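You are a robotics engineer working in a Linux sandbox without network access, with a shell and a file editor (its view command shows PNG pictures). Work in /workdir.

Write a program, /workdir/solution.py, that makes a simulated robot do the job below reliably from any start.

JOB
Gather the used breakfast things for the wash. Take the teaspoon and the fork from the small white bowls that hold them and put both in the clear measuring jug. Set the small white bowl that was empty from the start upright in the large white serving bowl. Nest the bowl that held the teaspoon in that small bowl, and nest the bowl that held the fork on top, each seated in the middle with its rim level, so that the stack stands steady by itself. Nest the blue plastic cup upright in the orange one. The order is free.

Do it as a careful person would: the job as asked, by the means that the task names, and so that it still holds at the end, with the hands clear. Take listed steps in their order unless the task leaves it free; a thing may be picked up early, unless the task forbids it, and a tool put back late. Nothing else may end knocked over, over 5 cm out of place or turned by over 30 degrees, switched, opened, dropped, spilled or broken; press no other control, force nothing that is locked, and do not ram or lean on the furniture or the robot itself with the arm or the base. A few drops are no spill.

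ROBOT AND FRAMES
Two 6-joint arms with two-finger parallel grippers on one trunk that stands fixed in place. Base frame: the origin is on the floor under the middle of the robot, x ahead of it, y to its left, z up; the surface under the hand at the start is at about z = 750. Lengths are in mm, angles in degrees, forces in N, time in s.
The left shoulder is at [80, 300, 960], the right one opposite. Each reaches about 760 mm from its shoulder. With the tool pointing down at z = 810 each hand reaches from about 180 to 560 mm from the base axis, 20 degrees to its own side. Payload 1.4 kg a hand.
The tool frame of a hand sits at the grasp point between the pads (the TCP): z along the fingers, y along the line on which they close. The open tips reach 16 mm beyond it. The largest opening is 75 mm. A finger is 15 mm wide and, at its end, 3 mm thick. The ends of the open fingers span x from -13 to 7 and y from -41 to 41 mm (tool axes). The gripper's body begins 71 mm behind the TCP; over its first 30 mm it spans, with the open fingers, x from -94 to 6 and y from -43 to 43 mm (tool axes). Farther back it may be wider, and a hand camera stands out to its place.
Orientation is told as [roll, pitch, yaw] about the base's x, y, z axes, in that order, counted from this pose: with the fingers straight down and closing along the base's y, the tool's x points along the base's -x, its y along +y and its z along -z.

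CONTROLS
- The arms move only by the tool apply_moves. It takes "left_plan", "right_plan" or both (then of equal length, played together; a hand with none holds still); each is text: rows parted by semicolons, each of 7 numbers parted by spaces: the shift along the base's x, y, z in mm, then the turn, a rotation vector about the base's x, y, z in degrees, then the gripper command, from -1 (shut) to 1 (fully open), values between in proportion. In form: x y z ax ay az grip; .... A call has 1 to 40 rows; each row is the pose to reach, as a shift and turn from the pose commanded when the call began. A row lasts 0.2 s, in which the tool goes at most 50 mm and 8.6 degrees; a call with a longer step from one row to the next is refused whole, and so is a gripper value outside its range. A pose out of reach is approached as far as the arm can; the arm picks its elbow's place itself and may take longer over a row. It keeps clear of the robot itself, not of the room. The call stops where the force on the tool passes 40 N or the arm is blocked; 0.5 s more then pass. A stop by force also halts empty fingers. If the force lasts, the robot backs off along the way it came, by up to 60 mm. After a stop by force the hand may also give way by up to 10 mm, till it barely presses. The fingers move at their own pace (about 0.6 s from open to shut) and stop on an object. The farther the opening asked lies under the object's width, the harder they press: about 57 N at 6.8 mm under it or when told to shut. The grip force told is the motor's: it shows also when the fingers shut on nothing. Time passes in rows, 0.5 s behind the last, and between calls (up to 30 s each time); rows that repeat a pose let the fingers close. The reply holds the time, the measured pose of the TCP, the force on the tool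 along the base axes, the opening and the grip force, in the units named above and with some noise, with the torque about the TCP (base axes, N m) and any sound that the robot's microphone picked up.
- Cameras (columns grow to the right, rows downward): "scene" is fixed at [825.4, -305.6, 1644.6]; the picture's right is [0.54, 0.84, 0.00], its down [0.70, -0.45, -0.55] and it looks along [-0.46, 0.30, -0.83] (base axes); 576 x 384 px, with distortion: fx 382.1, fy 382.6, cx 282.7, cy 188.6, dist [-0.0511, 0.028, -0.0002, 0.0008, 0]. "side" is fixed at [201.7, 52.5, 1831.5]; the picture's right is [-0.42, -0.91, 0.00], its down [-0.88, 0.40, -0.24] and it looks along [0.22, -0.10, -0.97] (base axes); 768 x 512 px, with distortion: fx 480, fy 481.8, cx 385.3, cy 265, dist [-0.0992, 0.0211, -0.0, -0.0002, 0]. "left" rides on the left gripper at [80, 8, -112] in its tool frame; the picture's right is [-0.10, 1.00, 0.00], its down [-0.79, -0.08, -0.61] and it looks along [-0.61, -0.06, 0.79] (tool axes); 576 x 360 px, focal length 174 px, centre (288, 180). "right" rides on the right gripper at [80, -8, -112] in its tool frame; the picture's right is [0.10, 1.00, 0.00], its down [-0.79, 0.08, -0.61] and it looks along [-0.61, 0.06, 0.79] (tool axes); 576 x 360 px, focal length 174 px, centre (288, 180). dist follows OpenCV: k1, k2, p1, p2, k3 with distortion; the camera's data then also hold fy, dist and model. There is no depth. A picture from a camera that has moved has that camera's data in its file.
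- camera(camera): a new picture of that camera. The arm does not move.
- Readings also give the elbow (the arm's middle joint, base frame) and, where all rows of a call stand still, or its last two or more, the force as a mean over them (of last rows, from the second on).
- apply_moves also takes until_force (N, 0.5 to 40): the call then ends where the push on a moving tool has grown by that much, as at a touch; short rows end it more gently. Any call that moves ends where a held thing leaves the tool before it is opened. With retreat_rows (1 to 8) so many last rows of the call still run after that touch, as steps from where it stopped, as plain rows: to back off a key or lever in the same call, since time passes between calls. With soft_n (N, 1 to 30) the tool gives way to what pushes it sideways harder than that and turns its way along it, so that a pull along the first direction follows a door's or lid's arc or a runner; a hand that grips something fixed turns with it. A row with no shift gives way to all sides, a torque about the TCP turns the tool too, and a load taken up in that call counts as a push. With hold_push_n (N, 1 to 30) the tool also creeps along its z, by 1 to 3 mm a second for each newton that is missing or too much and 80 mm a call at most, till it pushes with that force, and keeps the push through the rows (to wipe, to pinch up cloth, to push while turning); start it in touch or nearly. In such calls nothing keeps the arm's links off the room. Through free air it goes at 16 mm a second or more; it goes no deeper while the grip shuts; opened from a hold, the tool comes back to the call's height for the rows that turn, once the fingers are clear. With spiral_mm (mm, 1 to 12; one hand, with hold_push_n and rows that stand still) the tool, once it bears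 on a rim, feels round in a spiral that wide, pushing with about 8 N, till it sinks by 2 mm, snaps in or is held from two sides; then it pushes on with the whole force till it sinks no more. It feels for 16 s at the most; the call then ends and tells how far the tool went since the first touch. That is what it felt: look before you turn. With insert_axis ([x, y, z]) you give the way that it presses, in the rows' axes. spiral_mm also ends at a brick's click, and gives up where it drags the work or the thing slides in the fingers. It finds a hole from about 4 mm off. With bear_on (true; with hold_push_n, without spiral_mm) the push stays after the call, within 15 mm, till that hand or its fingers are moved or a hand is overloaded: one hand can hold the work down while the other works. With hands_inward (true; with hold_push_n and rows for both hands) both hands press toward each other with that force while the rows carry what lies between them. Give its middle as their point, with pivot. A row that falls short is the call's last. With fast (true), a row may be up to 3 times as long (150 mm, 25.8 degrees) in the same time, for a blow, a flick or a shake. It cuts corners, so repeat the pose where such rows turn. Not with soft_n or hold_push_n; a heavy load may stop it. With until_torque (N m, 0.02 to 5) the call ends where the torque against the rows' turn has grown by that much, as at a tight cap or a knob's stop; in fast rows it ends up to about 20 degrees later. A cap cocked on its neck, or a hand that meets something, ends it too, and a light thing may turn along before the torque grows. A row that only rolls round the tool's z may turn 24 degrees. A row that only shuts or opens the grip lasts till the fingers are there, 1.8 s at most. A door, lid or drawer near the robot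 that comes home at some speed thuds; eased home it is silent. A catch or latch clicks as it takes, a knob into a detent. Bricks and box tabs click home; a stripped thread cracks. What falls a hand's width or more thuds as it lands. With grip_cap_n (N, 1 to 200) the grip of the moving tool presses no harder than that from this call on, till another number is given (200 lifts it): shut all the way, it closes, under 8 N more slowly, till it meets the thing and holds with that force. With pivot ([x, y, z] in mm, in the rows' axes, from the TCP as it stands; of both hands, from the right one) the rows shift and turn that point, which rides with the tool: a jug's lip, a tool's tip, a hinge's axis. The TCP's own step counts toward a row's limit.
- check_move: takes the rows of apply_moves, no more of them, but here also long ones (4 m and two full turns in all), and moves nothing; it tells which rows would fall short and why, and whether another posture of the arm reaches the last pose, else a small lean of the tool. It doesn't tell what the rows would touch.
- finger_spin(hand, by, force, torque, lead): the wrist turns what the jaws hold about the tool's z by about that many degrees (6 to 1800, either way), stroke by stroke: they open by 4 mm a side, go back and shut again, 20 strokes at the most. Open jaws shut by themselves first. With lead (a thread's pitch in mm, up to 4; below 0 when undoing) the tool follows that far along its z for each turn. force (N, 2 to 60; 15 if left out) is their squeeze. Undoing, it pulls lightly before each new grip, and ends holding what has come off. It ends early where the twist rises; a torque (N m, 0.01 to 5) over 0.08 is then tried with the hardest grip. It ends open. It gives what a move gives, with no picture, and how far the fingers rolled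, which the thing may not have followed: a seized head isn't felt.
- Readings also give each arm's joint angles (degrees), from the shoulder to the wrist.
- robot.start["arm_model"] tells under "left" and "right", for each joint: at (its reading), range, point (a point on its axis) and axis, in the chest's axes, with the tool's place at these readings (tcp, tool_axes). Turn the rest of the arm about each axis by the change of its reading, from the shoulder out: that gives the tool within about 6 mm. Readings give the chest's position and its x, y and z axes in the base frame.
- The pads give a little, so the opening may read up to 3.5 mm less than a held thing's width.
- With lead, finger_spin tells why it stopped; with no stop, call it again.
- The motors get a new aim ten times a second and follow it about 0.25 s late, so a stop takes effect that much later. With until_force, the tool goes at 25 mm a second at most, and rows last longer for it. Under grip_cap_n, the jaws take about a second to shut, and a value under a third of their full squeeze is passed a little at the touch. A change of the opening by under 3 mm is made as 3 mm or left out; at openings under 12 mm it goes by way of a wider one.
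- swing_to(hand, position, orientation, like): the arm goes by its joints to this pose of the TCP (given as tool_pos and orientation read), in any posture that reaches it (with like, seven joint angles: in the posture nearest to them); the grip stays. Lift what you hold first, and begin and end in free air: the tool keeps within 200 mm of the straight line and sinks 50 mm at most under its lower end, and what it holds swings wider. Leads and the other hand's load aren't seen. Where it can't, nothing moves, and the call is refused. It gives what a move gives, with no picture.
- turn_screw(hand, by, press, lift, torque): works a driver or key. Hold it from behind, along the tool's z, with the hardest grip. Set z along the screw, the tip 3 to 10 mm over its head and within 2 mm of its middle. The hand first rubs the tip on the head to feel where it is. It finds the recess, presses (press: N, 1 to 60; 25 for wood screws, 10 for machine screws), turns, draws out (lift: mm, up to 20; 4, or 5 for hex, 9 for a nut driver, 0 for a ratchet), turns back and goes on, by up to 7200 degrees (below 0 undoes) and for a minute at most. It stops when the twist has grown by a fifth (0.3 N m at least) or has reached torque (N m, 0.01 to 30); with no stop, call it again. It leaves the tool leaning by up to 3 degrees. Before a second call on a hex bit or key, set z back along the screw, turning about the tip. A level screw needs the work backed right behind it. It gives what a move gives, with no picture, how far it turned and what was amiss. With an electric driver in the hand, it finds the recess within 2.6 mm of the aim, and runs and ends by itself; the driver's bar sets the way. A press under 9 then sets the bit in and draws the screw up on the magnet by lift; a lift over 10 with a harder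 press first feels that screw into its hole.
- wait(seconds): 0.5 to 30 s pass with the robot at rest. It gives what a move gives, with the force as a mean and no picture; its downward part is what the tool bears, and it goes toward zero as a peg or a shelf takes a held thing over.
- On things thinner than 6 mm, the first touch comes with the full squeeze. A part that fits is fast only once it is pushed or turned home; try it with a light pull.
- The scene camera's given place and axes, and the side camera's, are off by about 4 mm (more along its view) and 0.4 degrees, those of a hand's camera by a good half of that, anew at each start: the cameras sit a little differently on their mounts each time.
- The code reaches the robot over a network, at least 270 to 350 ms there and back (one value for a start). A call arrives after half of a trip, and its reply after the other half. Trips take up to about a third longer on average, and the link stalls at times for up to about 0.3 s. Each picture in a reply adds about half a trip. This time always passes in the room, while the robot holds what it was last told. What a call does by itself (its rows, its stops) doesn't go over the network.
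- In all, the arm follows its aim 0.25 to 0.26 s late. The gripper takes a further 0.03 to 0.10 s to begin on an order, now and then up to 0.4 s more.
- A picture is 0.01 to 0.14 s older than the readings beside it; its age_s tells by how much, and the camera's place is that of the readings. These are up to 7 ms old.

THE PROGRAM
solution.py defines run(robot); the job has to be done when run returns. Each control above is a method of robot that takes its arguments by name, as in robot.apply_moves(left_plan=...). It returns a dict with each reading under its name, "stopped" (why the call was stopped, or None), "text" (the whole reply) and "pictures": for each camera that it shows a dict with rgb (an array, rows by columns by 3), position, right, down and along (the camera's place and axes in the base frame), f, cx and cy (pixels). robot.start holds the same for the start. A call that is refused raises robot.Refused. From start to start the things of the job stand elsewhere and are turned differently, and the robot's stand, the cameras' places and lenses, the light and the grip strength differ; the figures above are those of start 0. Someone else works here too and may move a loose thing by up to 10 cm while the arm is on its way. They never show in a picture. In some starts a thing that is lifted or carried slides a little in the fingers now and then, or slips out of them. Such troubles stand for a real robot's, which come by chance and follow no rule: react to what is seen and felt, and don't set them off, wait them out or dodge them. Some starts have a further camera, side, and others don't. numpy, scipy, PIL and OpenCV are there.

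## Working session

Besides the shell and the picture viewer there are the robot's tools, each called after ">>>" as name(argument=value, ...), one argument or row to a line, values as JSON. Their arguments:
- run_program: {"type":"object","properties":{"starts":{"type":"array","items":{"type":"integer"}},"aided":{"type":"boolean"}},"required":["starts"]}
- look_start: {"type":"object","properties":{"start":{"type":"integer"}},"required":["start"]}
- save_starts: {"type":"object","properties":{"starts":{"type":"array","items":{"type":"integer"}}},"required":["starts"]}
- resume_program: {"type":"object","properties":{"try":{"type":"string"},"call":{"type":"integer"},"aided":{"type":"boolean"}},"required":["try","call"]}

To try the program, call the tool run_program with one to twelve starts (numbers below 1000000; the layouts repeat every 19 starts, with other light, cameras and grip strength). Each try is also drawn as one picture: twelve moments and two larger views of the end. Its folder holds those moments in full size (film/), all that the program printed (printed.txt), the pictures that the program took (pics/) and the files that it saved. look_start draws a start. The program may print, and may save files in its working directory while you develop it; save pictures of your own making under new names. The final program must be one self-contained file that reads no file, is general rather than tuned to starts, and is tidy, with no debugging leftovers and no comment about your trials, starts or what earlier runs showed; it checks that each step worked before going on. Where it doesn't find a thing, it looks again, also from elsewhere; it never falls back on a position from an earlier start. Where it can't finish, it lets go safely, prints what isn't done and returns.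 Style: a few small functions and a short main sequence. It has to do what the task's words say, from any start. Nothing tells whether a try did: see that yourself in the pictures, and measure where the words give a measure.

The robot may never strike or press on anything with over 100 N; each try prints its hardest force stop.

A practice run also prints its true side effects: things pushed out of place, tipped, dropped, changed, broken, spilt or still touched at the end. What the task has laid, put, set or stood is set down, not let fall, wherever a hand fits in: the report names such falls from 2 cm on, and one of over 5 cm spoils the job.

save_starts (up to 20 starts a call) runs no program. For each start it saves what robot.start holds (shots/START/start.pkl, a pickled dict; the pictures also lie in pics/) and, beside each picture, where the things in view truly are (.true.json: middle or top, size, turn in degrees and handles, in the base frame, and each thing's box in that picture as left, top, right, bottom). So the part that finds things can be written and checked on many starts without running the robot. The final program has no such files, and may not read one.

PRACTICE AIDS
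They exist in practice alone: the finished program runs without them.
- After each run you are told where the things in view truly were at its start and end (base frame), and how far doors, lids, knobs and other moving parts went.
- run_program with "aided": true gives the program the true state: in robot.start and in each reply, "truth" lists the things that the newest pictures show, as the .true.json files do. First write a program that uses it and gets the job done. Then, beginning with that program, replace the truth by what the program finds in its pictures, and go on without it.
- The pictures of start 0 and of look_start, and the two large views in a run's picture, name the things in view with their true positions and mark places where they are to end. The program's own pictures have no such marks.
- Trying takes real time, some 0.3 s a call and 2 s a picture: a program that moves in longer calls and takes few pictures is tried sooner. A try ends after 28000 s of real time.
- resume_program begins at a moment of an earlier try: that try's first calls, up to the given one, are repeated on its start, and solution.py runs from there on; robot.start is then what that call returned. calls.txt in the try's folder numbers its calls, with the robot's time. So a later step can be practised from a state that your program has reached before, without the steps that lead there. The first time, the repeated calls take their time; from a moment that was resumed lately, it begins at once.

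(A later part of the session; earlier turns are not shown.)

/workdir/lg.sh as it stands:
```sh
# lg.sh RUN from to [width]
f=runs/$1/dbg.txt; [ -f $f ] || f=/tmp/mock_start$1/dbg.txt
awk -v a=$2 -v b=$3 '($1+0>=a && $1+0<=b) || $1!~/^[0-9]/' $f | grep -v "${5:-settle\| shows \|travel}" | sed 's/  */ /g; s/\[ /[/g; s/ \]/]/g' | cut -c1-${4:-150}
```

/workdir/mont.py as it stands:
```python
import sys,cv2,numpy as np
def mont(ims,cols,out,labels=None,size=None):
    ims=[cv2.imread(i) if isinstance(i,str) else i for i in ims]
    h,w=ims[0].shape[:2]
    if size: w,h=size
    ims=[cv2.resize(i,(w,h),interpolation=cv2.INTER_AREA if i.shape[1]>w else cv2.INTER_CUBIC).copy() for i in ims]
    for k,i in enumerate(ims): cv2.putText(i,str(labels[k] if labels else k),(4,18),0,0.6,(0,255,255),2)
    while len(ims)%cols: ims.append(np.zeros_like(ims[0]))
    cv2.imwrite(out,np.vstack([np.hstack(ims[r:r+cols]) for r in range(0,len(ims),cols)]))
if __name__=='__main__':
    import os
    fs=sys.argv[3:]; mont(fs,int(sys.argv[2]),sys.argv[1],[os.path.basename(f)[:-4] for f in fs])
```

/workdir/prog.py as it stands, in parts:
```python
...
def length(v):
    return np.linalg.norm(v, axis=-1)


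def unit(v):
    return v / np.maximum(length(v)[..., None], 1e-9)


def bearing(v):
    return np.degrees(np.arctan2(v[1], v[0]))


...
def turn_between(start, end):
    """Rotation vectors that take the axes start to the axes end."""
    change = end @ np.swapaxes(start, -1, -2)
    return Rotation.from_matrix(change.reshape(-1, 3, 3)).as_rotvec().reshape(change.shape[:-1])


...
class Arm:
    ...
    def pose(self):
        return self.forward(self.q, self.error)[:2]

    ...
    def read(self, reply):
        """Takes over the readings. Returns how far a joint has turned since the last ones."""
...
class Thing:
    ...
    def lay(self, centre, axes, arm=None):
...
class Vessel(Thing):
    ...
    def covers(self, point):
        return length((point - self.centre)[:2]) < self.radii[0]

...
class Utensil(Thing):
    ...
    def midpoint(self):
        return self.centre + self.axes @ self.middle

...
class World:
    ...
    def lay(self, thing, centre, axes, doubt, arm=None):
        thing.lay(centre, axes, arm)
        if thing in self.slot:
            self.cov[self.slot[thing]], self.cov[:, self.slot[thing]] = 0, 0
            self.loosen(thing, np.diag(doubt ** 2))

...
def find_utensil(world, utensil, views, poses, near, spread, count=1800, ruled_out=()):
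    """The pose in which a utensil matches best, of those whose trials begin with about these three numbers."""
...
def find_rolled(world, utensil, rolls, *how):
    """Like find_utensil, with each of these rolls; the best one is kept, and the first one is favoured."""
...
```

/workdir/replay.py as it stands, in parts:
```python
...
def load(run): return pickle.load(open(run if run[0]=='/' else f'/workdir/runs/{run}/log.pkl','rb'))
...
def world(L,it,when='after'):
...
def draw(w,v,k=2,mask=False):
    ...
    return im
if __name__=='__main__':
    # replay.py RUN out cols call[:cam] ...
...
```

>>> run_program(
  starts=[120,121,122,123,124,125],
  aided=true,
)

```text
start 120: the program ran to its end; ended at 700 s after 360 calls; force stops 0; side effects: none; picture: runs/041_start120/film.png
truly, at the start (base frame, mm): teaspoon middle [380.0, -71.0, 814.0], turned -90.0 degrees; measuring jug middle [560.0, -145.0, 822.0], turned -90.0 degrees; fork middle [400.0, -280.0, 828.0], turned -90.0 degrees; cereal bowl middle [380.0, 140.0, 784.0], turned -90.0 degrees; serving bowl middle [600.0, 150.0, 800.0], turned -90.0 degrees; cereal bowl middle [380.0, -70.0, 784.0], turned -90.0 degrees; cereal bowl top [380.0, 140.0, 758.0], turned -90.0 degrees; cereal bowl middle [400.0, -280.0, 784.0], turned -90.0 degrees; bowl top [380.0, -70.0, 758.0], turned -90.0 degrees; plastic cup middle [637.0, -448.0, 800.0], turned 8.0 degrees; plastic beaker top [670.0, -280.0, 754.0], turned -90.0 degrees; plastic cup middle [670.0, -280.0, 800.0], turned -90.0 degrees; tumbler middle [610.0, -575.0, 796.0], turned -90.0 degrees; hanging loop middle [754.0, -104.0, 753.0]; microfibre cloth middle [715.0, -36.0, 768.0], its own corners [[606.0, -4.0, 755.0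], [715.0, -40.0, 753.0], [763.0, -77.0, 753.0], [717.0, -40.0, 791.0]], 31% lying open; tumbler middle [622.0, -668.0, 796.0], turned -90.0 degrees
truly, at the end (base frame, mm): teaspoon middle [551.0, -122.0, 803.0], turned -98.0 degrees; measuring jug middle [560.0, -145.0, 822.0], turned -90.0 degrees; fork middle [570.0, -120.0, 836.0], turned -165.0 degrees; cereal bowl middle [380.0, 140.0, 784.0], turned -90.0 degrees; serving bowl middle [600.0, 150.0, 800.0], turned -90.0 degrees; cereal bowl middle [380.0, -70.0, 784.0], turned -92.0 degrees; cereal bowl top [380.0, 140.0, 758.0], turned -90.0 degrees; cereal bowl middle [401.0, -280.0, 784.0], turned -89.0 degrees; bowl top [380.0, -70.0, 758.0], turned -92.0 degrees; plastic cup middle [637.0, -448.0, 800.0], turned 8.0 degrees; plastic beaker top [670.0, -280.0, 754.0], turned -90.0 degrees
calls 360 BAD 0 stops 0 | 98  fork is not in the fingers 255  teaspoon is not in the fingers

start 121: the program ran to its end; ended at 659 s after 335 calls; force stops 0; side effects: none; picture: runs/041_start121/film.png
truly, at the start (base frame, mm): teaspoon middle [380.0, 79.0, 814.0], turned -90.0 degrees; measuring jug middle [560.0, 5.0, 822.0], turned -90.0 degrees; fork middle [400.0, -130.0, 828.0], turned -90.0 degrees; cereal bowl middle [380.0, 290.0, 784.0], turned -90.0 degrees; serving bowl middle [600.0, 300.0, 800.0], turned -90.0 degrees; cereal bowl middle [380.0, 80.0, 784.0], turned -90.0 degrees; cereal bowl top [380.0, 290.0, 758.0], turned -90.0 degrees; cereal bowl middle [400.0, -130.0, 784.0], turned -90.0 degrees; bowl top [380.0, 80.0, 758.0], turned -90.0 degrees; plastic cup middle [541.0, -255.0, 800.0], turned -136.0 degrees; plastic beaker top [657.0, -161.0,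 754.0], turned 110.0 degrees; tumbler middle [610.0, -425.0, 796.0], turned -90.0 degrees; plastic cup middle [657.0, -161.0, 800.0], turned 110.0 degrees; tumbler middle [622.0, -518.0, 796.0], turned -90.0 degrees; microfibre cloth middle [715.0, 114.0, 768.0], its own corners [[606.0, 146.0, 755.0], [715.0, 110.0, 753.0], [763.0, 73.0, 753.0], [717.0, 110.0, 791.0]], 31% lying open
truly, at the end (base frame, mm): teaspoon middle [557.0, 15.0, 805.0], turned 118.0 degrees; measuring jug middle [560.0, 5.0, 822.0], turned -90.0 degrees; fork middle [574.0, 22.0, 836.0], turned -142.0 degrees; cereal bowl middle [380.0, 290.0, 784.0], turned -90.0 degrees; serving bowl middle [600.0, 300.0, 800.0], turned -90.0 degrees; cereal bowl middle [381.0, 82.0, 784.0], turned -90.0 degrees; cereal bowl top [380.0, 290.0, 758.0], turned -90.0 degrees; cereal bowl middle [401.0, -131.0, 784.0], turned -86.0 degrees; bowl top [381.0, 82.0, 758.0], turned -90.0 degrees; plastic cup middle [541.0, -255.0, 800.0], turned -136.0 degrees; plastic beaker top [657.0, -161.0, 754.0], turned 110.0 degrees; tumbler middle [610.0, -425.0, 796.0], turned -90.0 degrees
calls 335 BAD 0 stops 0 | 92  fork is not in the fingers 236  teaspoon is not in the fingers

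start 122: the program ran to its end; ended at 1421 s after 547 calls; force stops 1, the hardest at 40 N; side effects: none; picture: runs/041_start122/film.png
truly, at the start (base frame, mm): teaspoon middle [330.0, -71.0, 814.0], turned -90.0 degrees; measuring jug middle [504.0, -192.0, 822.0], turned -89.0 degrees; fork middle [350.0, -280.0, 828.0], turned -90.0 degrees; cereal bowl middle [330.0, 140.0, 784.0], turned -90.0 degrees; serving bowl middle [550.0, 150.0, 800.0], turned -90.0 degrees; cereal bowl middle [330.0, -70.0, 784.0], turned -90.0 degrees; cereal bowl top [330.0, 140.0, 758.0], turned -90.0 degrees; cereal bowl middle [350.0, -280.0, 784.0], turned -90.0 degrees; bowl top [330.0, -70.0, 758.0], turned -90.0 degrees; plastic cup middle [485.0, -414.0, 800.0], turned -116.0 degrees; plastic beaker top [607.0, -338.0, 754.0], turned -98.0 degrees; plastic cup middle [607.0, -338.0, 800.0], turned -98.0 degrees; tumbler middle [560.0, -575.0, 796.0], turned -90.0 degrees; hanging loop middle [704.0, -104.0, 753.0]; microfibre cloth middle [665.0, -36.0, 768.0], its own corners [[556.0, -4.0, 755.0], [665.0, -40.0, 753.0], [713.0, -77.0, 753.0], [667.0, -40.0, 791.0]], 31% lying open; tumbler middle [572.0, -668.0, 796.0], turned -90.0 degrees
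truly, at the end (base frame, mm): teaspoon middle [312.0, -86.0, 798.0], turned -121.0 degrees; measuring jug middle [504.0, -191.0, 822.0], turned -89.0 degrees; fork middle [542.0, -183.0, 847.0], turned 171.0 degrees; cereal bowl middle [330.0, 140.0, 784.0], turned -90.0 degrees; serving bowl middle [550.0, 150.0, 800.0], turned -90.0 degrees; cereal bowl middle [330.0, -70.0, 784.0], turned -91.0 degrees; cereal bowl top [330.0, 140.0, 758.0], turned -90.0 degrees; cereal bowl middle [350.0, -280.0, 784.0], turned -90.0 degrees; bowl top [330.0, -70.0, 758.0], turned -91.0 degrees; plastic cup middle [485.0, -414.0, 800.0], turned -116.0 degrees; plastic beaker top [607.0, -338.0, 754.0], turned -98.0 degrees; plastic cup middle [607.0, -338.0, 800.0], turned -98.0 degrees; tumbler middle [560.0, -575.0, 796.0], turned -90.0 degrees
Not done: the teaspoon into the jug.
calls 547 BAD 2 stops 1 | 91  fork is not in the fingers 235  teaspoon is not in the fingers 277  teaspoon is not where it was 296 TROUBLE stopped in row 2 (right hand): the f 319  teaspoon is not in the fingers 392  teaspoon is not to be seen 461  teaspoon is not to be seen 491 TROUBL

start 123: the program ran to its end; ended at 691 s after 355 calls; force stops 0; side effects: none; picture: runs/041_start123/film.png
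truly, at the start (base frame, mm): teaspoon middle [430.0, 79.0, 814.0], turned -90.0 degrees; measuring jug middle [591.0, 50.0, 822.0], turned 89.0 degrees; fork middle [450.0, -130.0, 828.0], turned -90.0 degrees; cereal bowl middle [430.0, 290.0, 784.0], turned -90.0 degrees; serving bowl middle [650.0, 300.0, 800.0], turned -90.0 degrees; cereal bowl middle [430.0, 80.0, 784.0], turned -90.0 degrees; cereal bowl top [430.0, 290.0, 758.0], turned -90.0 degrees; cereal bowl middle [450.0, -130.0, 784.0], turned -90.0 degrees; bowl top [430.0, 80.0, 758.0], turned -90.0 degrees; plastic cup middle [570.0, -291.0, 800.0], turned 28.0 degrees; plastic beaker top [711.0, -192.0, 754.0], turned -87.0 degrees; tumbler middle [660.0, -425.0, 796.0], turned -90.0 degrees; plastic cup middle [711.0, -192.0, 800.0], turned -87.0 degrees; tumbler middle [672.0, -518.0, 796.0], turned -90.0 degrees; microfibre cloth middle [765.0, 114.0, 768.0], its own corners [[656.0, 146.0, 755.0], [765.0, 110.0, 753.0], [813.0, 73.0, 753.0], [767.0, 110.0, 791.0]], 31% lying open
truly, at the end (base frame, mm): teaspoon middle [588.0, 25.0, 806.0], turned 145.0 degrees; measuring jug middle [591.0, 49.0, 822.0], turned 89.0 degrees; fork middle [601.0, 40.0, 836.0], turned -147.0 degrees; cereal bowl middle [430.0, 290.0, 784.0], turned -90.0 degrees; serving bowl middle [650.0, 300.0, 800.0], turned -90.0 degrees; cereal bowl middle [429.0, 81.0, 784.0], turned -92.0 degrees; cereal bowl top [430.0, 290.0, 758.0], turned -90.0 degrees; cereal bowl middle [450.0, -130.0, 784.0], turned -90.0 degrees; bowl top [429.0, 81.0, 758.0], turned -92.0 degrees; plastic cup middle [570.0, -291.0, 800.0], turned 28.0 degrees; plastic beaker top [711.0, -192.0, 754.0], turned -87.0 degrees
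calls 355 BAD 1 stops 0 | 100  fork is not in the fingers 251  teaspoon is not in the fingers

start 124: the program ran to its end; ended at 966 s after 447 calls; force stops 0; side effects: none; picture: runs/041_start124/film.png
truly, at the start (base frame, mm): teaspoon middle [380.0, -71.0, 814.0], turned -90.0 degrees; measuring jug middle [552.0, -104.0, 822.0], turned 92.0 degrees; fork middle [400.0, -280.0, 828.0], turned -90.0 degrees; cereal bowl middle [380.0, 140.0, 784.0], turned -90.0 degrees; serving bowl middle [600.0, 150.0, 800.0], turned -90.0 degrees; cereal bowl middle [380.0, -70.0, 784.0], turned -90.0 degrees; cereal bowl top [380.0, 140.0, 758.0], turned -90.0 degrees; cereal bowl middle [400.0, -280.0, 784.0], turned -90.0 degrees; bowl top [380.0, -70.0, 758.0], turned -90.0 degrees; plastic cup middle [538.0, -326.0, 800.0], turned 53.0 degrees; plastic beaker top [670.0, -280.0, 754.0], turned -90.0 degrees; plastic cup middle [670.0, -280.0, 800.0], turned -90.0 degrees; tumbler middle [610.0, -575.0, 796.0], turned -90.0 degrees; hanging loop middle [754.0, -104.0, 753.0]; microfibre cloth middle [715.0, -36.0, 768.0], its own corners [[606.0, -4.0, 755.0], [715.0, -40.0, 753.0], [763.0, -77.0, 753.0], [717.0, -40.0, 791.0]], 31% lying open; tumbler middle [622.0, -668.0, 796.0], turned -90.0 degrees
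truly, at the end (base frame, mm): teaspoon middle [582.0, -113.0, 820.0], turned 162.0 degrees; measuring jug middle [553.0, -104.0, 822.0], turned 92.0 degrees; fork middle [521.0, -128.0, 845.0], turned 49.0 degrees; cereal bowl middle [380.0, 140.0, 784.0], turned -90.0 degrees; serving bowl middle [600.0, 150.0, 800.0], turned -90.0 degrees; cereal bowl middle [377.0, -69.0, 784.0], turned -95.0 degrees; cereal bowl top [380.0, 140.0, 758.0], turned -90.0 degrees; cereal bowl middle [400.0, -280.0, 784.0], turned -90.0 degrees; bowl top [377.0, -69.0, 758.0], turned -95.0 degrees; plastic cup middle [538.0, -326.0, 800.0], turned 53.0 degrees; plastic beaker top [670.0, -280.0, 754.0], turned -90.0 degrees
Not done: the fork into the jug.
calls 447 BAD 0 stops 0 | 91  fork is not in the fingers 213  fork is not where it was 254  fork is not where it was 269  fork is not where it was 278  fork is out of reach 329  teaspoon is not in the fingers 432  fork is out of reach 435  fork is out of reach 438  fork is out of reach

start 125: the program ran to its end; ended at 3452 s after 1053 calls; force stops 0; side effects: none; picture: runs/041_start125/film.png
truly, at the start (base frame, mm): teaspoon middle [430.0, -21.0, 814.0], turned -90.0 degrees; measuring jug middle [610.0, -95.0, 822.0], turned -90.0 degrees; fork middle [450.0, -230.0, 828.0], turned -90.0 degrees; cereal bowl middle [430.0, 190.0, 784.0], turned -90.0 degrees; serving bowl middle [650.0, 200.0, 800.0], turned -90.0 degrees; cereal bowl middle [430.0, -20.0, 784.0], turned -90.0 degrees; cereal bowl top [430.0, 190.0, 758.0], turned -90.0 degrees; cereal bowl middle [450.0, -230.0, 784.0], turned -90.0 degrees; bowl top [430.0, -20.0, 758.0], turned -90.0 degrees; plastic cup middle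 [570.0, -454.0, 800.0], turned 86.0 degrees; plastic beaker top [641.0, -236.0, 754.0], turned -89.0 degrees; plastic cup middle [641.0, -236.0, 800.0], turned -89.0 degrees; tumbler middle [660.0, -525.0, 796.0], turned -90.0 degrees; tumbler middle [672.0, -618.0, 796.0], turned -90.0 degrees
truly, at the end (base frame, mm): teaspoon middle [414.0, -36.0, 798.0], turned -132.0 degrees; measuring jug middle [610.0, -95.0, 822.0], turned -90.0 degrees; fork middle [639.0, -73.0, 844.0], turned -166.0 degrees; cereal bowl middle [430.0, 190.0, 784.0], turned -90.0 degrees; serving bowl middle [650.0, 200.0, 800.0], turned -90.0 degrees; cereal bowl middle [428.0, -19.0, 784.0], turned -95.0 degrees; cereal bowl top [430.0, 190.0, 758.0], turned -90.0 degrees; cereal bowl middle [450.0, -230.0, 784.0], turned -90.0 degrees; bowl top [428.0, -19.0, 758.0], turned -95.0 degrees; plastic cup middle [570.0, -454.0, 800.0], turned 86.0 degrees; plastic beaker top [641.0, -236.0, 754.0], turned -89.0 degrees
Not done: the teaspoon into the jug.
calls 1053 BAD 0 stops 0 | 94  fork is not in the fingers 239  teaspoon is not in the fingers 316  teaspoon is not to be seen 389  teaspoon is not to be seen 463  teaspoon is not to be seen 536  teaspoon is not to be seen 609  teaspoon is not to be seen 686  teaspoon is not to be seen 7
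```

```bash
cd /workdir; cp prog.py prog_v13.py; sh lg.sh 041_start122 228 400 170 "settle\| shows \|travel\|closely\| to \|look" | cut -c1-170 | head -90
```

```text
231 SABOTAGE teaspoon -20 -10 85 20 -30
235 TROUBLE the teaspoon is not in the fingers
242 T teasp[312,-86,798] y-121 t33 z754
250 roll teaspoon 0 0.29 [213.3 -96.9 748.6]
250 roll teaspoon 180 0.30 [213.4 -97.3 755.6]
256 roll teaspoon 0 0.28 [196. -154.2 742.9]
256 roll teaspoon 180 0.24 [194.2 -71.8 753.6]
262 roll teaspoon 0 0.30 [216. -78.2 750.6]
262 roll teaspoon 180 0.29 [216.5 -82.1 757.8]
268 roll teaspoon 0 0.33 [198.7 -143.6 746.4]
268 roll teaspoon 180 0.29 [197. -99.2 753.1]
268 state teaspoon [-304.1 28.8 -148.5] [0. 1.8]
268 grip right -69.3 [16. 0. 8.1] 24.0
271 track teaspoon 0.37 0.41 [212.7 -154.8 751.6] [14. -11.3 5.2] -2.7
274 track teaspoon 0.36 0.40 [214. -162.3 751.8] [1.2 -7.4 0.2] -4.6
277 track teaspoon 0.37 0.38 [214.2 -166.2 750.6] [0.2 -4. -1.2] -2.4
277 TROUBLE the teaspoon is not where it was
286 state teaspoon [-289.1 6.6 -144.3] [-0.1 2.4]
286 grip right -6.9 [-1.4 0. 5.2] 16.0
289 track teaspoon 0.35 0.36 [213.7 -168.9 751.8] [-0.5 -2.7 1.2] -3.8
292 track teaspoon 0.32 0.36 [213.8 -174.3 748.9] [0.1 -5.4 -2.9] -4.1
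295 track teaspoon 0.36 0.42 [213.6 -182.1 751.8] [-0.2 -7.8 2.9] -3.1
296 STOP stopped in row 2 (right hand): the force on the tool passed its limit at 40 N (the readings are from after the stop); the commanded pose is now the me
296 TROUBLE stopped in row 2 (right hand): the force on the tool passed its limit at 40 N (the readings are from after the stop); the commanded pose is now the measured o
305 state teaspoon [-289.9 -9.2 -143.1] [-0. 3.1]
305 grip right 0.14 [-1.4 0. 5.2] 16.0
308 track teaspoon 0.41 0.44 [215. -195.5 754.2] [1.4 -13.4 2.4] -4.4
311 track teaspoon 0.44 0.45 [214.8 -196.1 752.8] [-0.2 -0.5 -1.4] -3.6
314 track teaspoon 0.43 0.44 [214.4 -195.3 749.] [-0.4 0.7 -3.8] -3.0
317 track teaspoon 0.42 0.43 [214.2 -195.7 747.8] [-0.2 -0.4 -1.2] -2.2
317 at [-0.4 -0. 2.3]
319 TROUBLE the teaspoon is not in the fingers
334 roll teaspoon 0 0.29 [197.1 -154.8 744.1]
334 roll teaspoon 180 0.27 [186.5 -161.8 753.6]
340 roll teaspoon 0 0.23 [210.1 -77.6 749.]
340 roll teaspoon 180 0.24 [207.6 -99.3 753.4]
346 roll teaspoon 0 0.32 [216. -81.2 752.6]
346 roll teaspoon 180 0.32 [215.9 -80.9 756.5]
352 roll teaspoon 0 0.27 [197. -163.3 743.7]
352 roll teaspoon 180 0.26 [193.5 -100.1 749.6]
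358 roll teaspoon 0 0.23 [473.4 -241.2 893.]
358 roll teaspoon 180 0.22 [470.2 -141.9 883.3]
364 roll teaspoon 0 0.10 [449.4 -182. 896.2]
364 roll teaspoon 180 0.10 [461.7 -182.4 879.8]
372 roll teaspoon 0 0.31 [216. 76.7 751.]
372 roll teaspoon 180 0.31 [216.9 79.4 757.3]
378 roll teaspoon 0 0.24 [198.8 136. 748.6]
378 roll teaspoon 180 0.25 [194. 60.1 755.3]
386 roll teaspoon 0 0.18 [542.8 18.6 853.8]
386 roll teaspoon 180 0.26 [544.5 -143. 934.7]
392 roll teaspoon 0 0.20 [513.2 -96.5 883.3]
392 roll teaspoon 180 0.26 [535.8 -203.7 932.3]
```

```bash
cd /workdir; sh lg.sh 041_start125 232 320 170 "settle\| shows \|travel\|closely\| to \|look" | head -40; echo; sh lg.sh 041_start124 85 280 170 "settle\| shows \|travel\|closely\| to \|look\| T " | head -60
```

```text
234 moving 36.5
235 SABOTAGE teaspoon -10 15 120 -10 -15
239 TROUBLE the teaspoon is not in the fingers
242 T teasp[414,-36,798] y-132 t30 z756
250 roll teaspoon 0 0.21 [308. 49.5 748.5]
250 roll teaspoon 180 0.19 [307.9 48.8 754.5]
258 roll teaspoon 0 0.17 [309.6 -17.6 749.7]
258 roll teaspoon 180 0.17 [308.1 -9.4 756.5]
266 roll teaspoon 0 0.24 [430.5 3.6 774.5]
266 roll teaspoon 180 0.21 [441.9 10. 784.7]
272 roll teaspoon 0 0.23 [430.3 -1.3 769.7]
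272 roll teaspoon 180 0.20 [430.8 13.4 780.1]
280 roll teaspoon 0 0.27 [309.3 199.3 754.3]
280 roll teaspoon 180 0.23 [359.3 -74.9 838.]
286 roll teaspoon 0 0.07 [288.7 296.4 741.1]
286 roll teaspoon 180 0.06 [304.7 294.1 752.7]
294 roll teaspoon 0 0.36 [430. -2.2 770.2]
294 roll teaspoon 180 0.30 [420. -9.3 777.3]
300 roll teaspoon 0 0.24 [429.7 -1.8 772.]
300 roll teaspoon 180 0.20 [413.2 36.1 819.]
308 roll teaspoon 0 0.36 [429. -2.3 772.5]
308 roll teaspoon 180 0.32 [430.1 -2.6 772.5]
316 roll teaspoon 0 0.19 [425.6 30.7 803.8]
316 roll teaspoon 180 0.19 [425.4 31.4 807.5]

87 SABOTAGE fork -10 -25 70 -30 40
91 TROUBLE the fork is not in the fingers
106 roll fork 0 0.46 [395.1 -294.1 795.9]
106 roll fork 180 0.49 [393.1 -296.9 786.5]
112 roll fork 0 0.42 [391.9 -297.3 794.5]
112 roll fork 180 0.47 [392.9 -297.8 787.]
112 state fork [-156.3 -173.8 -107.8] [7.3 23.4]
112 grip right -2.4 [1. 0. 4.9] -12.0
115 track fork 0.58 0.60 [394.4 -291.1 791.8] [1.5 6.6 4.8] 15.2
118 track fork 0.58 0.60 [393.8 -293.8 788.1] [-0.6 -2.7 -3.7] 21.8
121 track fork 0.59 0.61 [393.3 -294.4 787.] [-0.5 -0.5 -1.1] 22.1
124 track fork 0.59 0.60 [393.7 -294.5 786.8] [0.4 -0.1 -0.2] 22.6
124 at [0.9 -1. 1.]
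141 roll fork 0 0.11 [289.5 -343.5 1060.]
141 roll fork 180 0.15 [282.9 -346.5 1066.8]
141 inspected fork 0.15 8.4 [1.4 0.7 8.4] [20.9 -32. 4.2]
141 seat 576 -12.3
152 off 135.9 [-0. -3.1 -2.2] [-40.4 -28.4] 1.00
156 off 90.6 [0.5 0.9 1.3] [-40.7 -28.5] 1.00
160 off 45.3 [-1.1 -2.1 1.3] [-40.9 -28.1] 1.00
164 off 19.6 [-1.6 2.2 -2.5] [-40.2 -28.3] 1.00
168 off 0.00 [-2.9 -2.1 -1.8] [-40.6 -28.3] 1.00
186 in jug fork 0.19 [546.3 -161.8 859.8]
188 moving 53.1
196 in jug fork 0.13 [537.3 -159.2 863.7]
202 roll fork 0 0.40 [620.6 -76.3 886.4]
202 roll fork 180 0.39 [633.1 -23.5 867.6]
208 roll fork 0 0.25 [620.6 -12.8 879.3]
208 roll fork 180 0.31 [640.8 4.5 867.7]
208 state fork [91.2 127. -27.2] [11.8 17.7]
208 grip left -10.1 [0. 0. 5.] 0.00
213 track fork 0.14 0.20 [657.5 -7.3 768.6] [16.7 -11.8 -99.1] 28.4
213 TROUBLE the fork is not where it was
224 roll fork 0 0.30 [589.6 -49.3 889.4]
224 roll fork 180 0.36 [641.8 68.2 804.6]
232 roll fork 0 0.18 [670. 55.3 838.4]
232 roll fork 180 0.15 [612.3 26.5 851.6]
240 roll fork 0 0.32 [624.8 -30.3 870.6]
240 roll fork 180 0.28 [610.1 -84.6 890.2]
246 roll fork 0 0.26 [618.9 -10.1 876.1]
246 roll fork 180 0.30 [634.5 4.4 866.2]
246 state fork [83.9 126.1 -28.7] [12.3 14.6]
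246 grip left -26.8 [1. 0. 4.9] -12.0
251 track fork 0.21 0.30 [658.8 1.6 871.2] [24.3 -2.8 5.1] 18.7
254 track fork 0.26 0.37 [663.7 10.4 875.3] [4.9 8.8 4.] 16.4
254 TROUBLE the fork is not where it was
263 state fork [112.7 132.1 -19.6] [7.2 14.5]
263 grip left -9.8 [0. 0. 5.] 0.00
266 track fork 0.17 0.23 [666.3 17.3 875.1] [2.7 6.9 -0.2] 18.7
269 track fork 0.20 0.32 [683.2 56.5 846.1] [16.9 39.2 -29.] -40.1
269 TROUBLE the fork is not where it was
278 state fork [132.1 179.1 -48.8] [-8.7 -35.8]
278 TROUBLE the fork is out of reach
278 STEP teaspoon
```

```bash
cd /workdir; python3 - <<'E'
import replay as R, numpy as np, cv2
from mont import mont
ims=[];lab=[]
for run,calls in (('041_start122',(242,247,250,271)),('041_start125',(247,269,272,294)),('041_start124',(183,186,199,202))):
    L=R.load(run)
    for c in calls:
        it=min(L['items'],key=lambda it:abs(it['call']-c)); w,views=R.world(L,it); v=views[0] if len(views)==1 else views[0]
        ims.append(R.draw(w,v)); lab.append(f"{run[-3:]} {it['call']} {v.mount.name}")
mont(ims,4,'/tmp/m.png',lab,(500,312))
E
```

```text
(no output)
```

View /tmp/m.png

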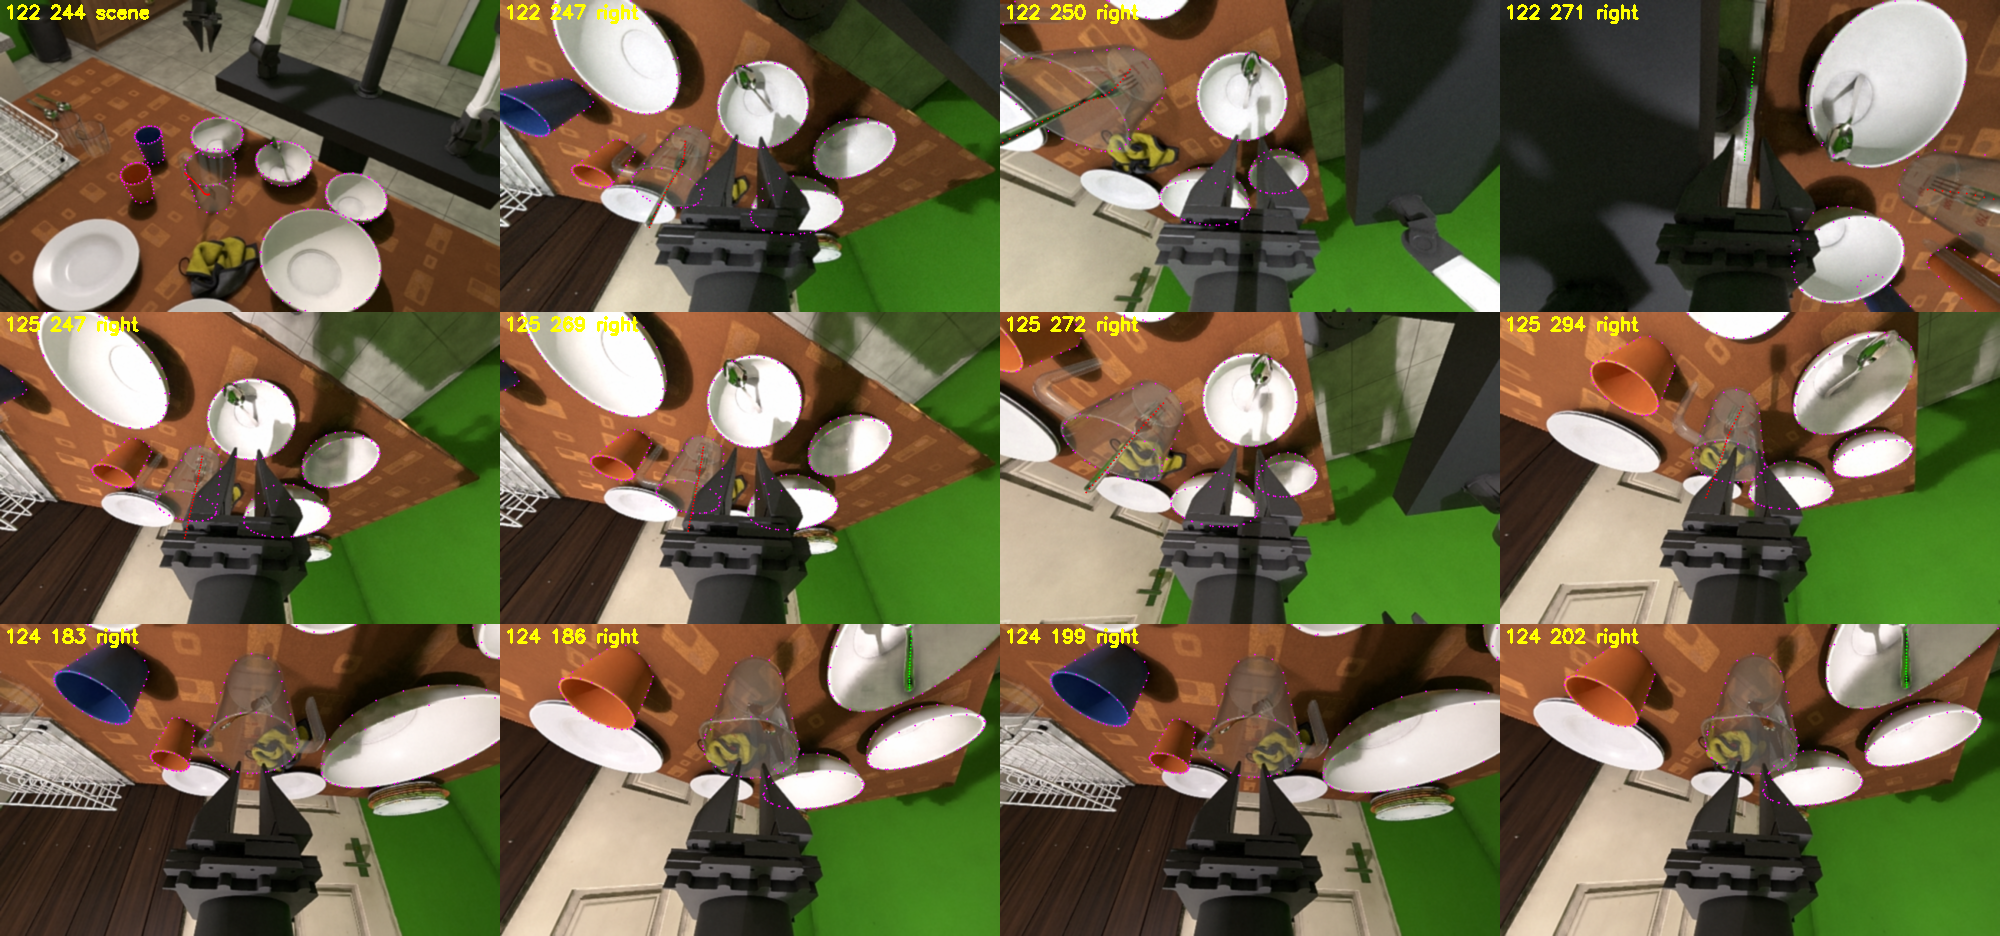

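```bash
cd /workdir; cat > an67.py <<'E'
# cache: looks after a utensil was lost, and looks for the in-jug check
import replay as R, numpy as np, glob, pickle, os, re
F=[];J=[]
for f in sorted(glob.glob('runs/0*/dbg.txt')):
    run=f.split('/')[1]
    if int(run[:3])<27 or run[:3] in('039','040') or not os.path.exists(f'runs/{run}/log.pkl'): continue
    lines=open(f).read().split('\n'); L=R.load(run)
    S=dict(start=dict(L['start']),side=L['side']); S['start']['pictures']={k:{a:b for a,b in v.items() if a!='rgb'} for k,v in S['start']['pictures'].items()}
    for l in lines:
        m=re.match(r'(\d+) TROUBLE the (fork|teaspoon) is not in the fingers',l)
        if m: 
            its=[it for it in L['items'] if it['call']>int(m[1])][:5]; F.append((run,m[2],S,L['items'][0],its))
    last=-99
    for l in lines:
        m=re.match(r'(\d+) in jug (fork|teaspoon) (\S+)',l)
        if m:
            c=int(m[1])
            if c-last>20:
                k=[i for i,it in enumerate(L['items']) if it['call']==c][0]; J.append((run,m[2],float(m[3]),S,L['items'][k-2:k+4]))
            last=c
pickle.dump(F,open('an67f.pkl','wb')); pickle.dump(J,open('an67j.pkl','wb')); print(len(F),len(J))
for run,name,S,first,its in F:
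    t=[t for v in its[0]['views']+its[1]['views'] for t in v['truth'] if t['name']==name]
    print(run,name,t and (t[-1]['centre'],t[-1]['yaw'],t[-1]['tilt']),[len(i['views']) for i in its])
print(sorted(j[2] for j in J))
E
python3 an67.py
```

```text
48 84
027_start42 fork ([215.0, -170.0, 37.0], -57.0, 25) [4, 1, 1, 1, 1]
027_start42 fork ([215.0, -171.0, 37.0], -57.0, 24) [4, 1, 1, 1, 1]
027_start42 fork ([216.0, -171.0, 37.0], -57.0, 24) [4, 1, 1, 1, 1]
027_start42 fork ([216.0, -171.0, 37.0], -57.0, 24) [4, 1, 1, 1, 1]
027_start42 fork ([216.0, -171.0, 37.0], -57.0, 24) [4, 1, 1, 1, 1]
027_start42 fork ([216.0, -171.0, 37.0], -57.0, 24) [4, 1, 1, 1, 1]
027_start42 fork ([218.0, -172.0, 36.0], -58.0, 24) [4, 1, 1, 1, 1]
027_start42 fork ([218.0, -172.0, 36.0], -58.0, 24) [4, 1, 1, 1, 1]
027_start42 fork ([218.0, -172.0, 36.0], -58.0, 24) [4, 1, 1, 1, 1]
027_start42 fork ([218.0, -172.0, 36.0], -58.0, 24) [4, 1, 1, 1, 1]
027_start42 fork ([218.0, -172.0, 36.0], -58.0, 24) [4, 1, 1, 1, 1]Traceback (most recent call last):
  File "/workdir/an67.py", line 23, in <module>
    t=[t for v in its[0]['views']+its[1]['views'] for t in v['truth'] if t['name']==name]
                  ~~~^^^
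IndexError: list index out of range
```

```bash
cd /workdir; cat > an68.py <<'E'
import replay as R, prog as P, numpy as np, pickle, sys
from prog import *
F=[f for f in pickle.load(open('an67f.pkl','rb')) if len(f[4])>=3 and f[0]!='027_start42']
def truth(its,name):
    t=[t for it in its[:3] for v in it['views'] for t in v['truth'] if t['name']==name]; return t[-1] if t else None
def closeviews(L,its):
    w,_=R.world(L,its[2]); vs=[]
    for it in its[1:3]:
        w2,v=R.world(L,it); v[0].mount=w.arms[w2.arms.index(v[0].mount)] if v[0].mount in w2.arms else None; vs+=v[:1]
    return w,vs
if __name__=='__main__':
  for run,name,L,first,its in F[int(sys.argv[1])::2]:
    t=truth(its,name)
    if not t or len(its[1]['views'])>1 or len(its[2]['views'])>1: continue
    w,vs=closeviews(L,its); u=w.cutlery[name=='fork']; u.lost=True; s=f"{run[:3]}.{run[9:]} {name[:4]} {np.int32(t['centre'])} t{t['tilt']}"
    for b in w.bowls:
        d=length((b.centre-u.midpoint())[:2])
        if d<130:
            m=find_rolled(w,u,(0,180),vs,lying,[*b.centre[:2],0],[35,35,180],4000)
            mid=m.centre+m.axes@u.middle
            s+=f" | d{d:.0f} in{int(b.covers(np.array(t['centre'])))} {m.share:.2f} e{length(mid-t['centre']):.0f} y{(bearing(m.axes[:,0])-t['yaw']+180)%360-180:.0f} p{np.degrees(np.arcsin(m.axes[2,0])):.0f}"
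    print(s,flush=True)
E
export OMP_NUM_THREADS=1; time (python3 an68.py 0 > a.txt & python3 an68.py 1 > b.txt; wait); cat a.txt b.txt | sort; python3 -c "
import pickle; J=pickle.load(open('/workdir/an67j.pkl','rb')); print(sorted((j[2],j[1][0],j[0][:3]+'.'+j[0][9:]) for j in J)[:22])"
```

```text
027.43 teas [437  77 807] t38 | d8 in1 0.40 e22 y6 p15
027.45 fork [529 -64 761] t0
027.47 teas [421 284 807] t66
027.47 teas [421 284 807] t66
027.47 teas [421 284 807] t66 | d4 in1 0.34 e13 y-8 p11
027.50 fork [769 -13 765] t179
028.53 teas [406 340 803] t25 | d72 in1 0.37 e10 y-1 p16
028.54 fork [ 477 -247  797] t33 | d114 in0 0.36 e69 y161 p-21
028.55 teas [506  83 757] t18 | d124 in0 0.20 e167 y71 p28
028.56 fork [ 446 -125  826] t2 | d2 in1 0.54 e8 y1 p-1
031.75 teas [430 128 801] t38 | d8 in1 0.52 e11 y-0 p-37
031.76 teas [323 188 778] t23
032.79 teas [319 174 757] t18
032.79 teas [319 174 757] t18 | d65 in0 0.14 e120 y-32 p27
032.80 fork [574 -32 836] t62
032.80 teas [557 -39 806] t51
032.82 fork [ 440 -248  810] t37
033.79 teas [360 158 806] t54 | d72 in0 0.22 e45 y-12 p29
033.83 fork [415 -75 813] t39 | d79 in1 0.48 e10 y1 p-36
033.84 teas [ 462 -112  757] t13 | d100 in0 0.13 e142 y-161 p15
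033.85 fork [474 -84 810] t37 | d46 in1 0.47 e8 y0 p-37
033.86 teas [408 -82 800] t37 | d46 in1 0.35 e9 y-2 p29
041.120 fork [ 398 -229  810] t37 | d3 in1 0.44 e9 y0 p-34
041.120 teas [379 -71 815] t21 | d2 in1 0.53 e7 y-2 p-0
041.121 fork [395 -79 811] t38 | d15 in1 0.46 e10 y-0 p-34
041.121 teas [396 118 800] t38 | d14 in1 0.47 e4 y-0 p-36
041.122 fork [ 322 -275  811] t180 | d19 in1 0.50 e7 y1 p0
041.122 teas [312 -86 798] t33
041.122 teas [312 -86 798] t33 | d40 in1 0.31 e8 y-2 p29
041.123 fork [448 -74 812] t38 | d41 in1 0.48 e14 y-1 p-33
041.123 teas [431  58 798] t35 | d28 in1 0.32 e11 y-2 p29
041.124 fork [ 388 -316  805] t162 | d28 in1 0.49 e11 y1 p24
041.124 teas [376 -32 799] t36 | d60 in1 0.40 e5 y1 p-35
041.125 fork [ 473 -186  810] t33 | d14 in1 0.48 e14 y0 p-33
041.125 teas [414 -36 798] t30 | d40 in1 0.18 e13 y2 p28
[(0.14, 'f', '027.50'), (0.14, 'f', '032.82'), (0.16, 'f', '027.50'), (0.17, 't', '035.92'), (0.19, 'f', '041.124'), (0.19, 't', '035.90'), (0.21, 't', '036.101'), (0.22, 't', '034.90'), (0.25, 'f', '031.74'), (0.26, 't', '029.57'), (0.26, 't', '029.58'), (0.26, 't', '029.60'), (0.26, 't', '030.70'), (0.27, 't', '031.73'), (0.28, 't', '029.63'), (0.28, 't', '030.68'), (0.28, 't', '031.74'), (0.28, 't', '032.80'), (0.28, 't', '036.106'), (0.29, 'f', '030.69'), (0.29, 'f', '041.125'), (0.29, 't', '029.61')]
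real	1m11.049s
user	2m6.152s
sys	0m0.444s
```

```bash
cd /workdir; cat > an69.py <<'E'
import replay as R, prog as P, numpy as np, pickle, sys
from prog import *
J=pickle.load(open('an67j.pkl','rb')); J.sort(key=lambda j:j[2]); J=J[:26]+J[26::6]
for run,name,old,L,its in J[int(sys.argv[1])::2]:
    if len(its[0]['views'])<3: continue
    w,_=R.world(L,dict(its[2],views=[])); far=R.world(L,its[0])[1]; close=[R.world(L,it)[1][0] for it in its[1:3]]
    t=[t for it in its[:3] for v in it['views'] for t in v['truth'] if t['name']==name][-1]; inj=w.jug.covers(np.array(t['centre']))
    fixed=[v for v in far if v.mount.name=='scene']; hands=[v for v in far if v.mount.name in('left','right') and v.mount.name!=close[0].mount.name]
    u=w.cutlery[name=='fork']; u.lost=True; s=f"{run[:3]}.{run[9:]} {name[:4]} in{inj:d} {old}"
    sets=(close,close+fixed,close+fixed+hands,fixed+hands); ms=[]
    for vs in sets:
        m=find_utensil(w,u,vs,leaning,[*w.jug.centre[:2],0],[42,42,180],6000); ms.append(m); s+=f" |{m.share:.2f} e{length(m.centre+m.axes@u.middle-t['centre']):.0f}"
    if name=='fork' and inj:
        m=max(ms[:3],key=lambda m:m.share); u.lay(m.centre,m.axes); o=w.cutlery[0]; o.lost=True; s+=' NEG'
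        for vs in sets: s+=f" {find_utensil(w,o,vs,leaning,[*w.jug.centre[:2],0],[42,42,180],6000).share:.2f}"
    print(s,flush=True)
E
export OMP_NUM_THREADS=1; time (python3 an69.py 0 > a.txt & python3 an69.py 1 > b.txt; wait); cat a.txt b.txt | sort -k4,4n
```

```text
027.50 fork in0 0.14 |0.14 e207 |0.12 e207 |0.11 e207 |0.09 e221
032.82 fork in0 0.14 |0.14 e193 |0.10 e180 |0.09 e179 |0.20 e122
027.50 fork in0 0.16 |0.13 e182 |0.12 e208 |0.11 e209 |0.10 e218
035.92 teas in1 0.17 |0.22 e12 |0.16 e8 |0.18 e11 |0.20 e64
035.90 teas in1 0.19 |0.19 e46 |0.16 e46 |0.15 e46 |0.24 e38
041.124 fork in1 0.19 |0.19 e25 |0.22 e19 |0.18 e18 |0.23 e11 NEG 0.21 0.18 0.15 0.18
036.101 teas in1 0.21 |0.21 e8 |0.17 e8 |0.15 e48 |0.13 e42
034.90 teas in1 0.22 |0.22 e63 |0.21 e63 |0.18 e63 |0.19 e32
031.74 fork in1 0.25 |0.25 e22 |0.21 e22 |0.19 e22 |0.17 e72 NEG 0.16 0.12 0.11 0.17
029.57 teas in1 0.26 |0.26 e26 |0.22 e7 |0.18 e7 |0.20 e18
029.58 teas in1 0.26 |0.18 e49 |0.21 e14 |0.19 e14 |0.17 e13
029.60 teas in1 0.26 |0.26 e29 |0.23 e18 |0.19 e4 |0.16 e62
030.70 teas in1 0.26 |0.24 e29 |0.22 e25 |0.19 e25 |0.15 e26
031.73 teas in1 0.27 |0.27 e3 |0.22 e2 |0.20 e3 |0.18 e40
029.63 teas in1 0.28 |0.28 e8 |0.25 e7 |0.22 e8 |0.21 e47
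030.68 teas in1 0.28 |0.27 e12 |0.22 e12 |0.21 e19 |0.24 e39
031.74 teas in1 0.28 |0.27 e10 |0.24 e10 |0.22 e10 |0.15 e49
032.80 teas in1 0.28 |0.28 e9 |0.25 e9 |0.23 e9 |0.12 e43
036.106 teas in1 0.28 |0.28 e5 |0.23 e20 |0.18 e6 |0.19 e54
029.61 teas in1 0.29 |0.29 e14 |0.24 e13 |0.20 e13 |0.26 e30
030.69 fork in1 0.29 |0.29 e9 |0.26 e8 |0.23 e8 |0.16 e73 NEG 0.21 0.17 0.12 0.18
041.125 fork in1 0.29 |0.29 e12 |0.25 e12 |0.22 e12 |0.22 e80 NEG 0.18 0.20 0.17 0.25
027.48 teas in1 0.3 |0.30 e14 |0.26 e8 |0.23 e8 |0.21 e49
029.58 fork in1 0.3 |0.30 e9 |0.27 e9 |0.24 e9 |0.17 e8 NEG 0.18 0.15 0.13 0.19
029.60 fork in1 0.3 |0.30 e3 |0.27 e3 |0.25 e3 |0.19 e16 NEG 0.20 0.18 0.15 0.19
029.62 teas in1 0.3 |0.30 e5 |0.26 e5 |0.23 e3 |0.23 e43
036.106 fork in1 0.3 |0.30 e5 |0.27 e5 |0.24 e5 |0.22 e48 NEG 0.19 0.16 0.15 0.19
034.92 teas in1 0.31 |0.31 e7 |0.27 e7 |0.25 e5 |0.20 e58
036.102 teas in1 0.32 |0.32 e8 |0.28 e8 |0.24 e12 |0.15 e52
036.100 teas in1 0.33 |0.33 e7 |0.28 e7 |0.25 e12 |0.17 e39
036.101 fork in1 0.35 |0.35 e7 |0.31 e5 |0.28 e5 |0.14 e11 NEG 0.18 0.13 0.10 0.12
036.104 teas in1 0.37 |0.37 e2 |0.33 e2 |0.27 e4 |0.21 e39
030.65 teas in1 0.39 |0.40 e5 |0.34 e4 |0.31 e4 |0.18 e61
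030.64 teas in1 0.41 |0.41 e47 |0.32 e46 |0.27 e43 |0.13 e46
041.121 fork in1 0.42 |0.42 e22 |0.33 e6 |0.29 e7 |0.23 e4 NEG 0.16 0.15 0.14 0.22
real	2m28.446s
user	4m44.088s
sys	0m0.433s
```

```bash
cd /workdir; cat > an70.py <<'E'
import replay as R, prog as P, numpy as np, pickle, sys, glob, os
from prog import *
from mont import mont
if not os.path.exists('an70.pkl'):
    C=[]
    for f in sorted(glob.glob('runs/041*/dbg.txt')):
        run=f.split('/')[1]; L=R.load(run)
        S=dict(start=dict(L['start']),side=L['side']); S['start']['pictures']={k:{a:b for a,b in v.items() if a!='rgb'} for k,v in S['start']['pictures'].items()}
        for l in open(f):
            if ' inspected ' in l:
                k=[i for i,it in enumerate(L['items']) if it['call']==int(l.split()[0])][0]; C.append((run,l.strip(),S,L['items'][k-3:k+1]))
    pickle.dump(C,open('an70.pkl','wb'))
C=pickle.load(open('an70.pkl','rb'))
def setup(L,its):
    w,_=R.world(L,dict(its[-1],views=[])); vs=[R.world(L,it)[1][0] for it in its]; u=[u for u in w.cutlery if u.arm][0]
    t=[t for it in its for v in it['views'] for t in v['truth'] if t['name']==u.name][-1]
    return w,vs,u,np.array(t['centre']),unit(np.array(t['centre'])-t['handles'][0])
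if __name__=='__main__':
  ims=[];lab=[]
  for n,(run,l,L,its) in list(enumerate(C))[int(sys.argv[1])::2]:
    w,vs,u,c,d=setup(L,its); e=lambda centre,axes:length(centre+axes@(u.middle+np.mean([u.spine.min(0),u.spine.max(0)],0)*[0,1,1])-c)
    s=f"{n:2} {run[9:]} {u.name[:4]} o{u.arm.opening:.1f} good{sum(v.good for v in vs)} nom e{e(u.centre,u.axes):.0f}"; best=None
    for roll in ((90,-90) if u.arm.opening<4.5 else (0,180)):
        u.roll(roll); m=find_utensil(w,u,vs,dangling,[0,0,0],[90,15,60],4000); sw=np.degrees(turn_between(u.axes,m.axes)@u.arm.pose()[1][:,1])
        s+=f" |{roll}: {m.share:.2f} sw{sw:.0f} sl{(m.centre-u.centre)@m.axes[:,0]:.0f} e{e(*m[1:]):.0f}"
        if not best or m.share>best[0].share: best=m,roll
    print(s,flush=True); u.roll(best[1]); u.lay(*best[0][1:],u.arm)
    ims.append(R.draw(w,vs[1])[60:560,300:850]); lab.append(n)
  mont(ims,6,f'/tmp/m{sys.argv[1]}.png',lab,(330,300))
E
export OMP_NUM_THREADS=1; python3 -c "import an70"; time (python3 an70.py 0 > a.txt & python3 an70.py 1 > b.txt; wait); cat a.txt b.txt | sort -n
```

```text
 0 120 fork o8.5 good4 nom e6 |0: 0.27 sw2 sl2 e8 |180: 0.20 sw-2 sl-7 e9
 1 120 fork o8.5 good4 nom e2 |0: 0.25 sw-7 sl2 e4 |180: 0.17 sw-2 sl-20 e25
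 2 120 teas o7.8 good4 nom e8 |0: 0.29 sw-8 sl-1 e2 |180: 0.22 sw6 sl3 e9
 3 120 teas o7.8 good4 nom e3 |0: 0.26 sw0 sl-1 e3 |180: 0.19 sw10 sl3 e9
 4 121 fork o8.5 good4 nom e8 |0: 0.23 sw3 sl8 e9 |180: 0.22 sw3 sl-6 e12
 5 121 fork o8.1 good4 nom e4 |0: 0.27 sw-0 sl0 e6 |180: 0.25 sw-2 sl-2 e10
 6 121 teas o7.8 good4 nom e5 |0: 0.42 sw-1 sl-5 e2 |180: 0.25 sw5 sl-2 e6
 7 121 teas o6.3 good4 nom e6 |0: 0.38 sw-0 sl-1 e6 |180: 0.28 sw5 sl-0 e10
 8 122 fork o8.4 good4 nom e8 |0: 0.19 sw-1 sl-1 e7 |180: 0.22 sw2 sl-2 e14
 9 122 fork o8.2 good4 nom e10 |0: 0.11 sw-14 sl-2 e5 |180: 0.12 sw-10 sl-2 e8
10 122 teas o6.5 good4 nom e5 |0: 0.22 sw-7 sl-2 e5 |180: 0.17 sw7 sl-5 e4
11 123 fork o8.8 good4 nom e10 |0: 0.22 sw-0 sl6 e4 |180: 0.20 sw4 sl3 e11
12 123 fork o8.0 good4 nom e8 |0: 0.24 sw-4 sl0 e10 |180: 0.30 sw-4 sl-4 e17
13 123 teas o8.0 good4 nom e7 |0: 0.37 sw3 sl-2 e5 |180: 0.25 sw7 sl-3 e9
14 123 teas o5.6 good4 nom e9 |0: 0.34 sw5 sl1 e7 |180: 0.20 sw12 sl2 e9
15 124 fork o8.4 good4 nom e6 |0: 0.16 sw4 sl7 e14 |180: 0.16 sw1 sl0 e10
16 124 fork o8.4 good4 nom e30 |0: 0.11 sw-22 sl-8 e13 |180: 0.14 sw-38 sl-8 e6
17 124 teas o2.4 good4 nom e8 |90: 0.15 sw6 sl-9 e6 |-90: 0.20 sw8 sl-5 e4
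18 124 teas o6.6 good4 nom e2 |0: 0.23 sw1 sl-3 e4 |180: 0.15 sw8 sl-2 e1
19 125 fork o8.5 good4 nom e12 |0: 0.22 sw4 sl12 e16 |180: 0.21 sw3 sl-4 e16
20 125 fork o8.3 good4 nom e12 |0: 0.22 sw5 sl5 e14 |180: 0.21 sw4 sl-6 e15
21 125 teas o7.5 good4 nom e11 |0: 0.26 sw-3 sl-2 e8 |180: 0.18 sw8 sl2 e12
real	0m40.534s
user	1m19.601s
sys	0m0.481s
```

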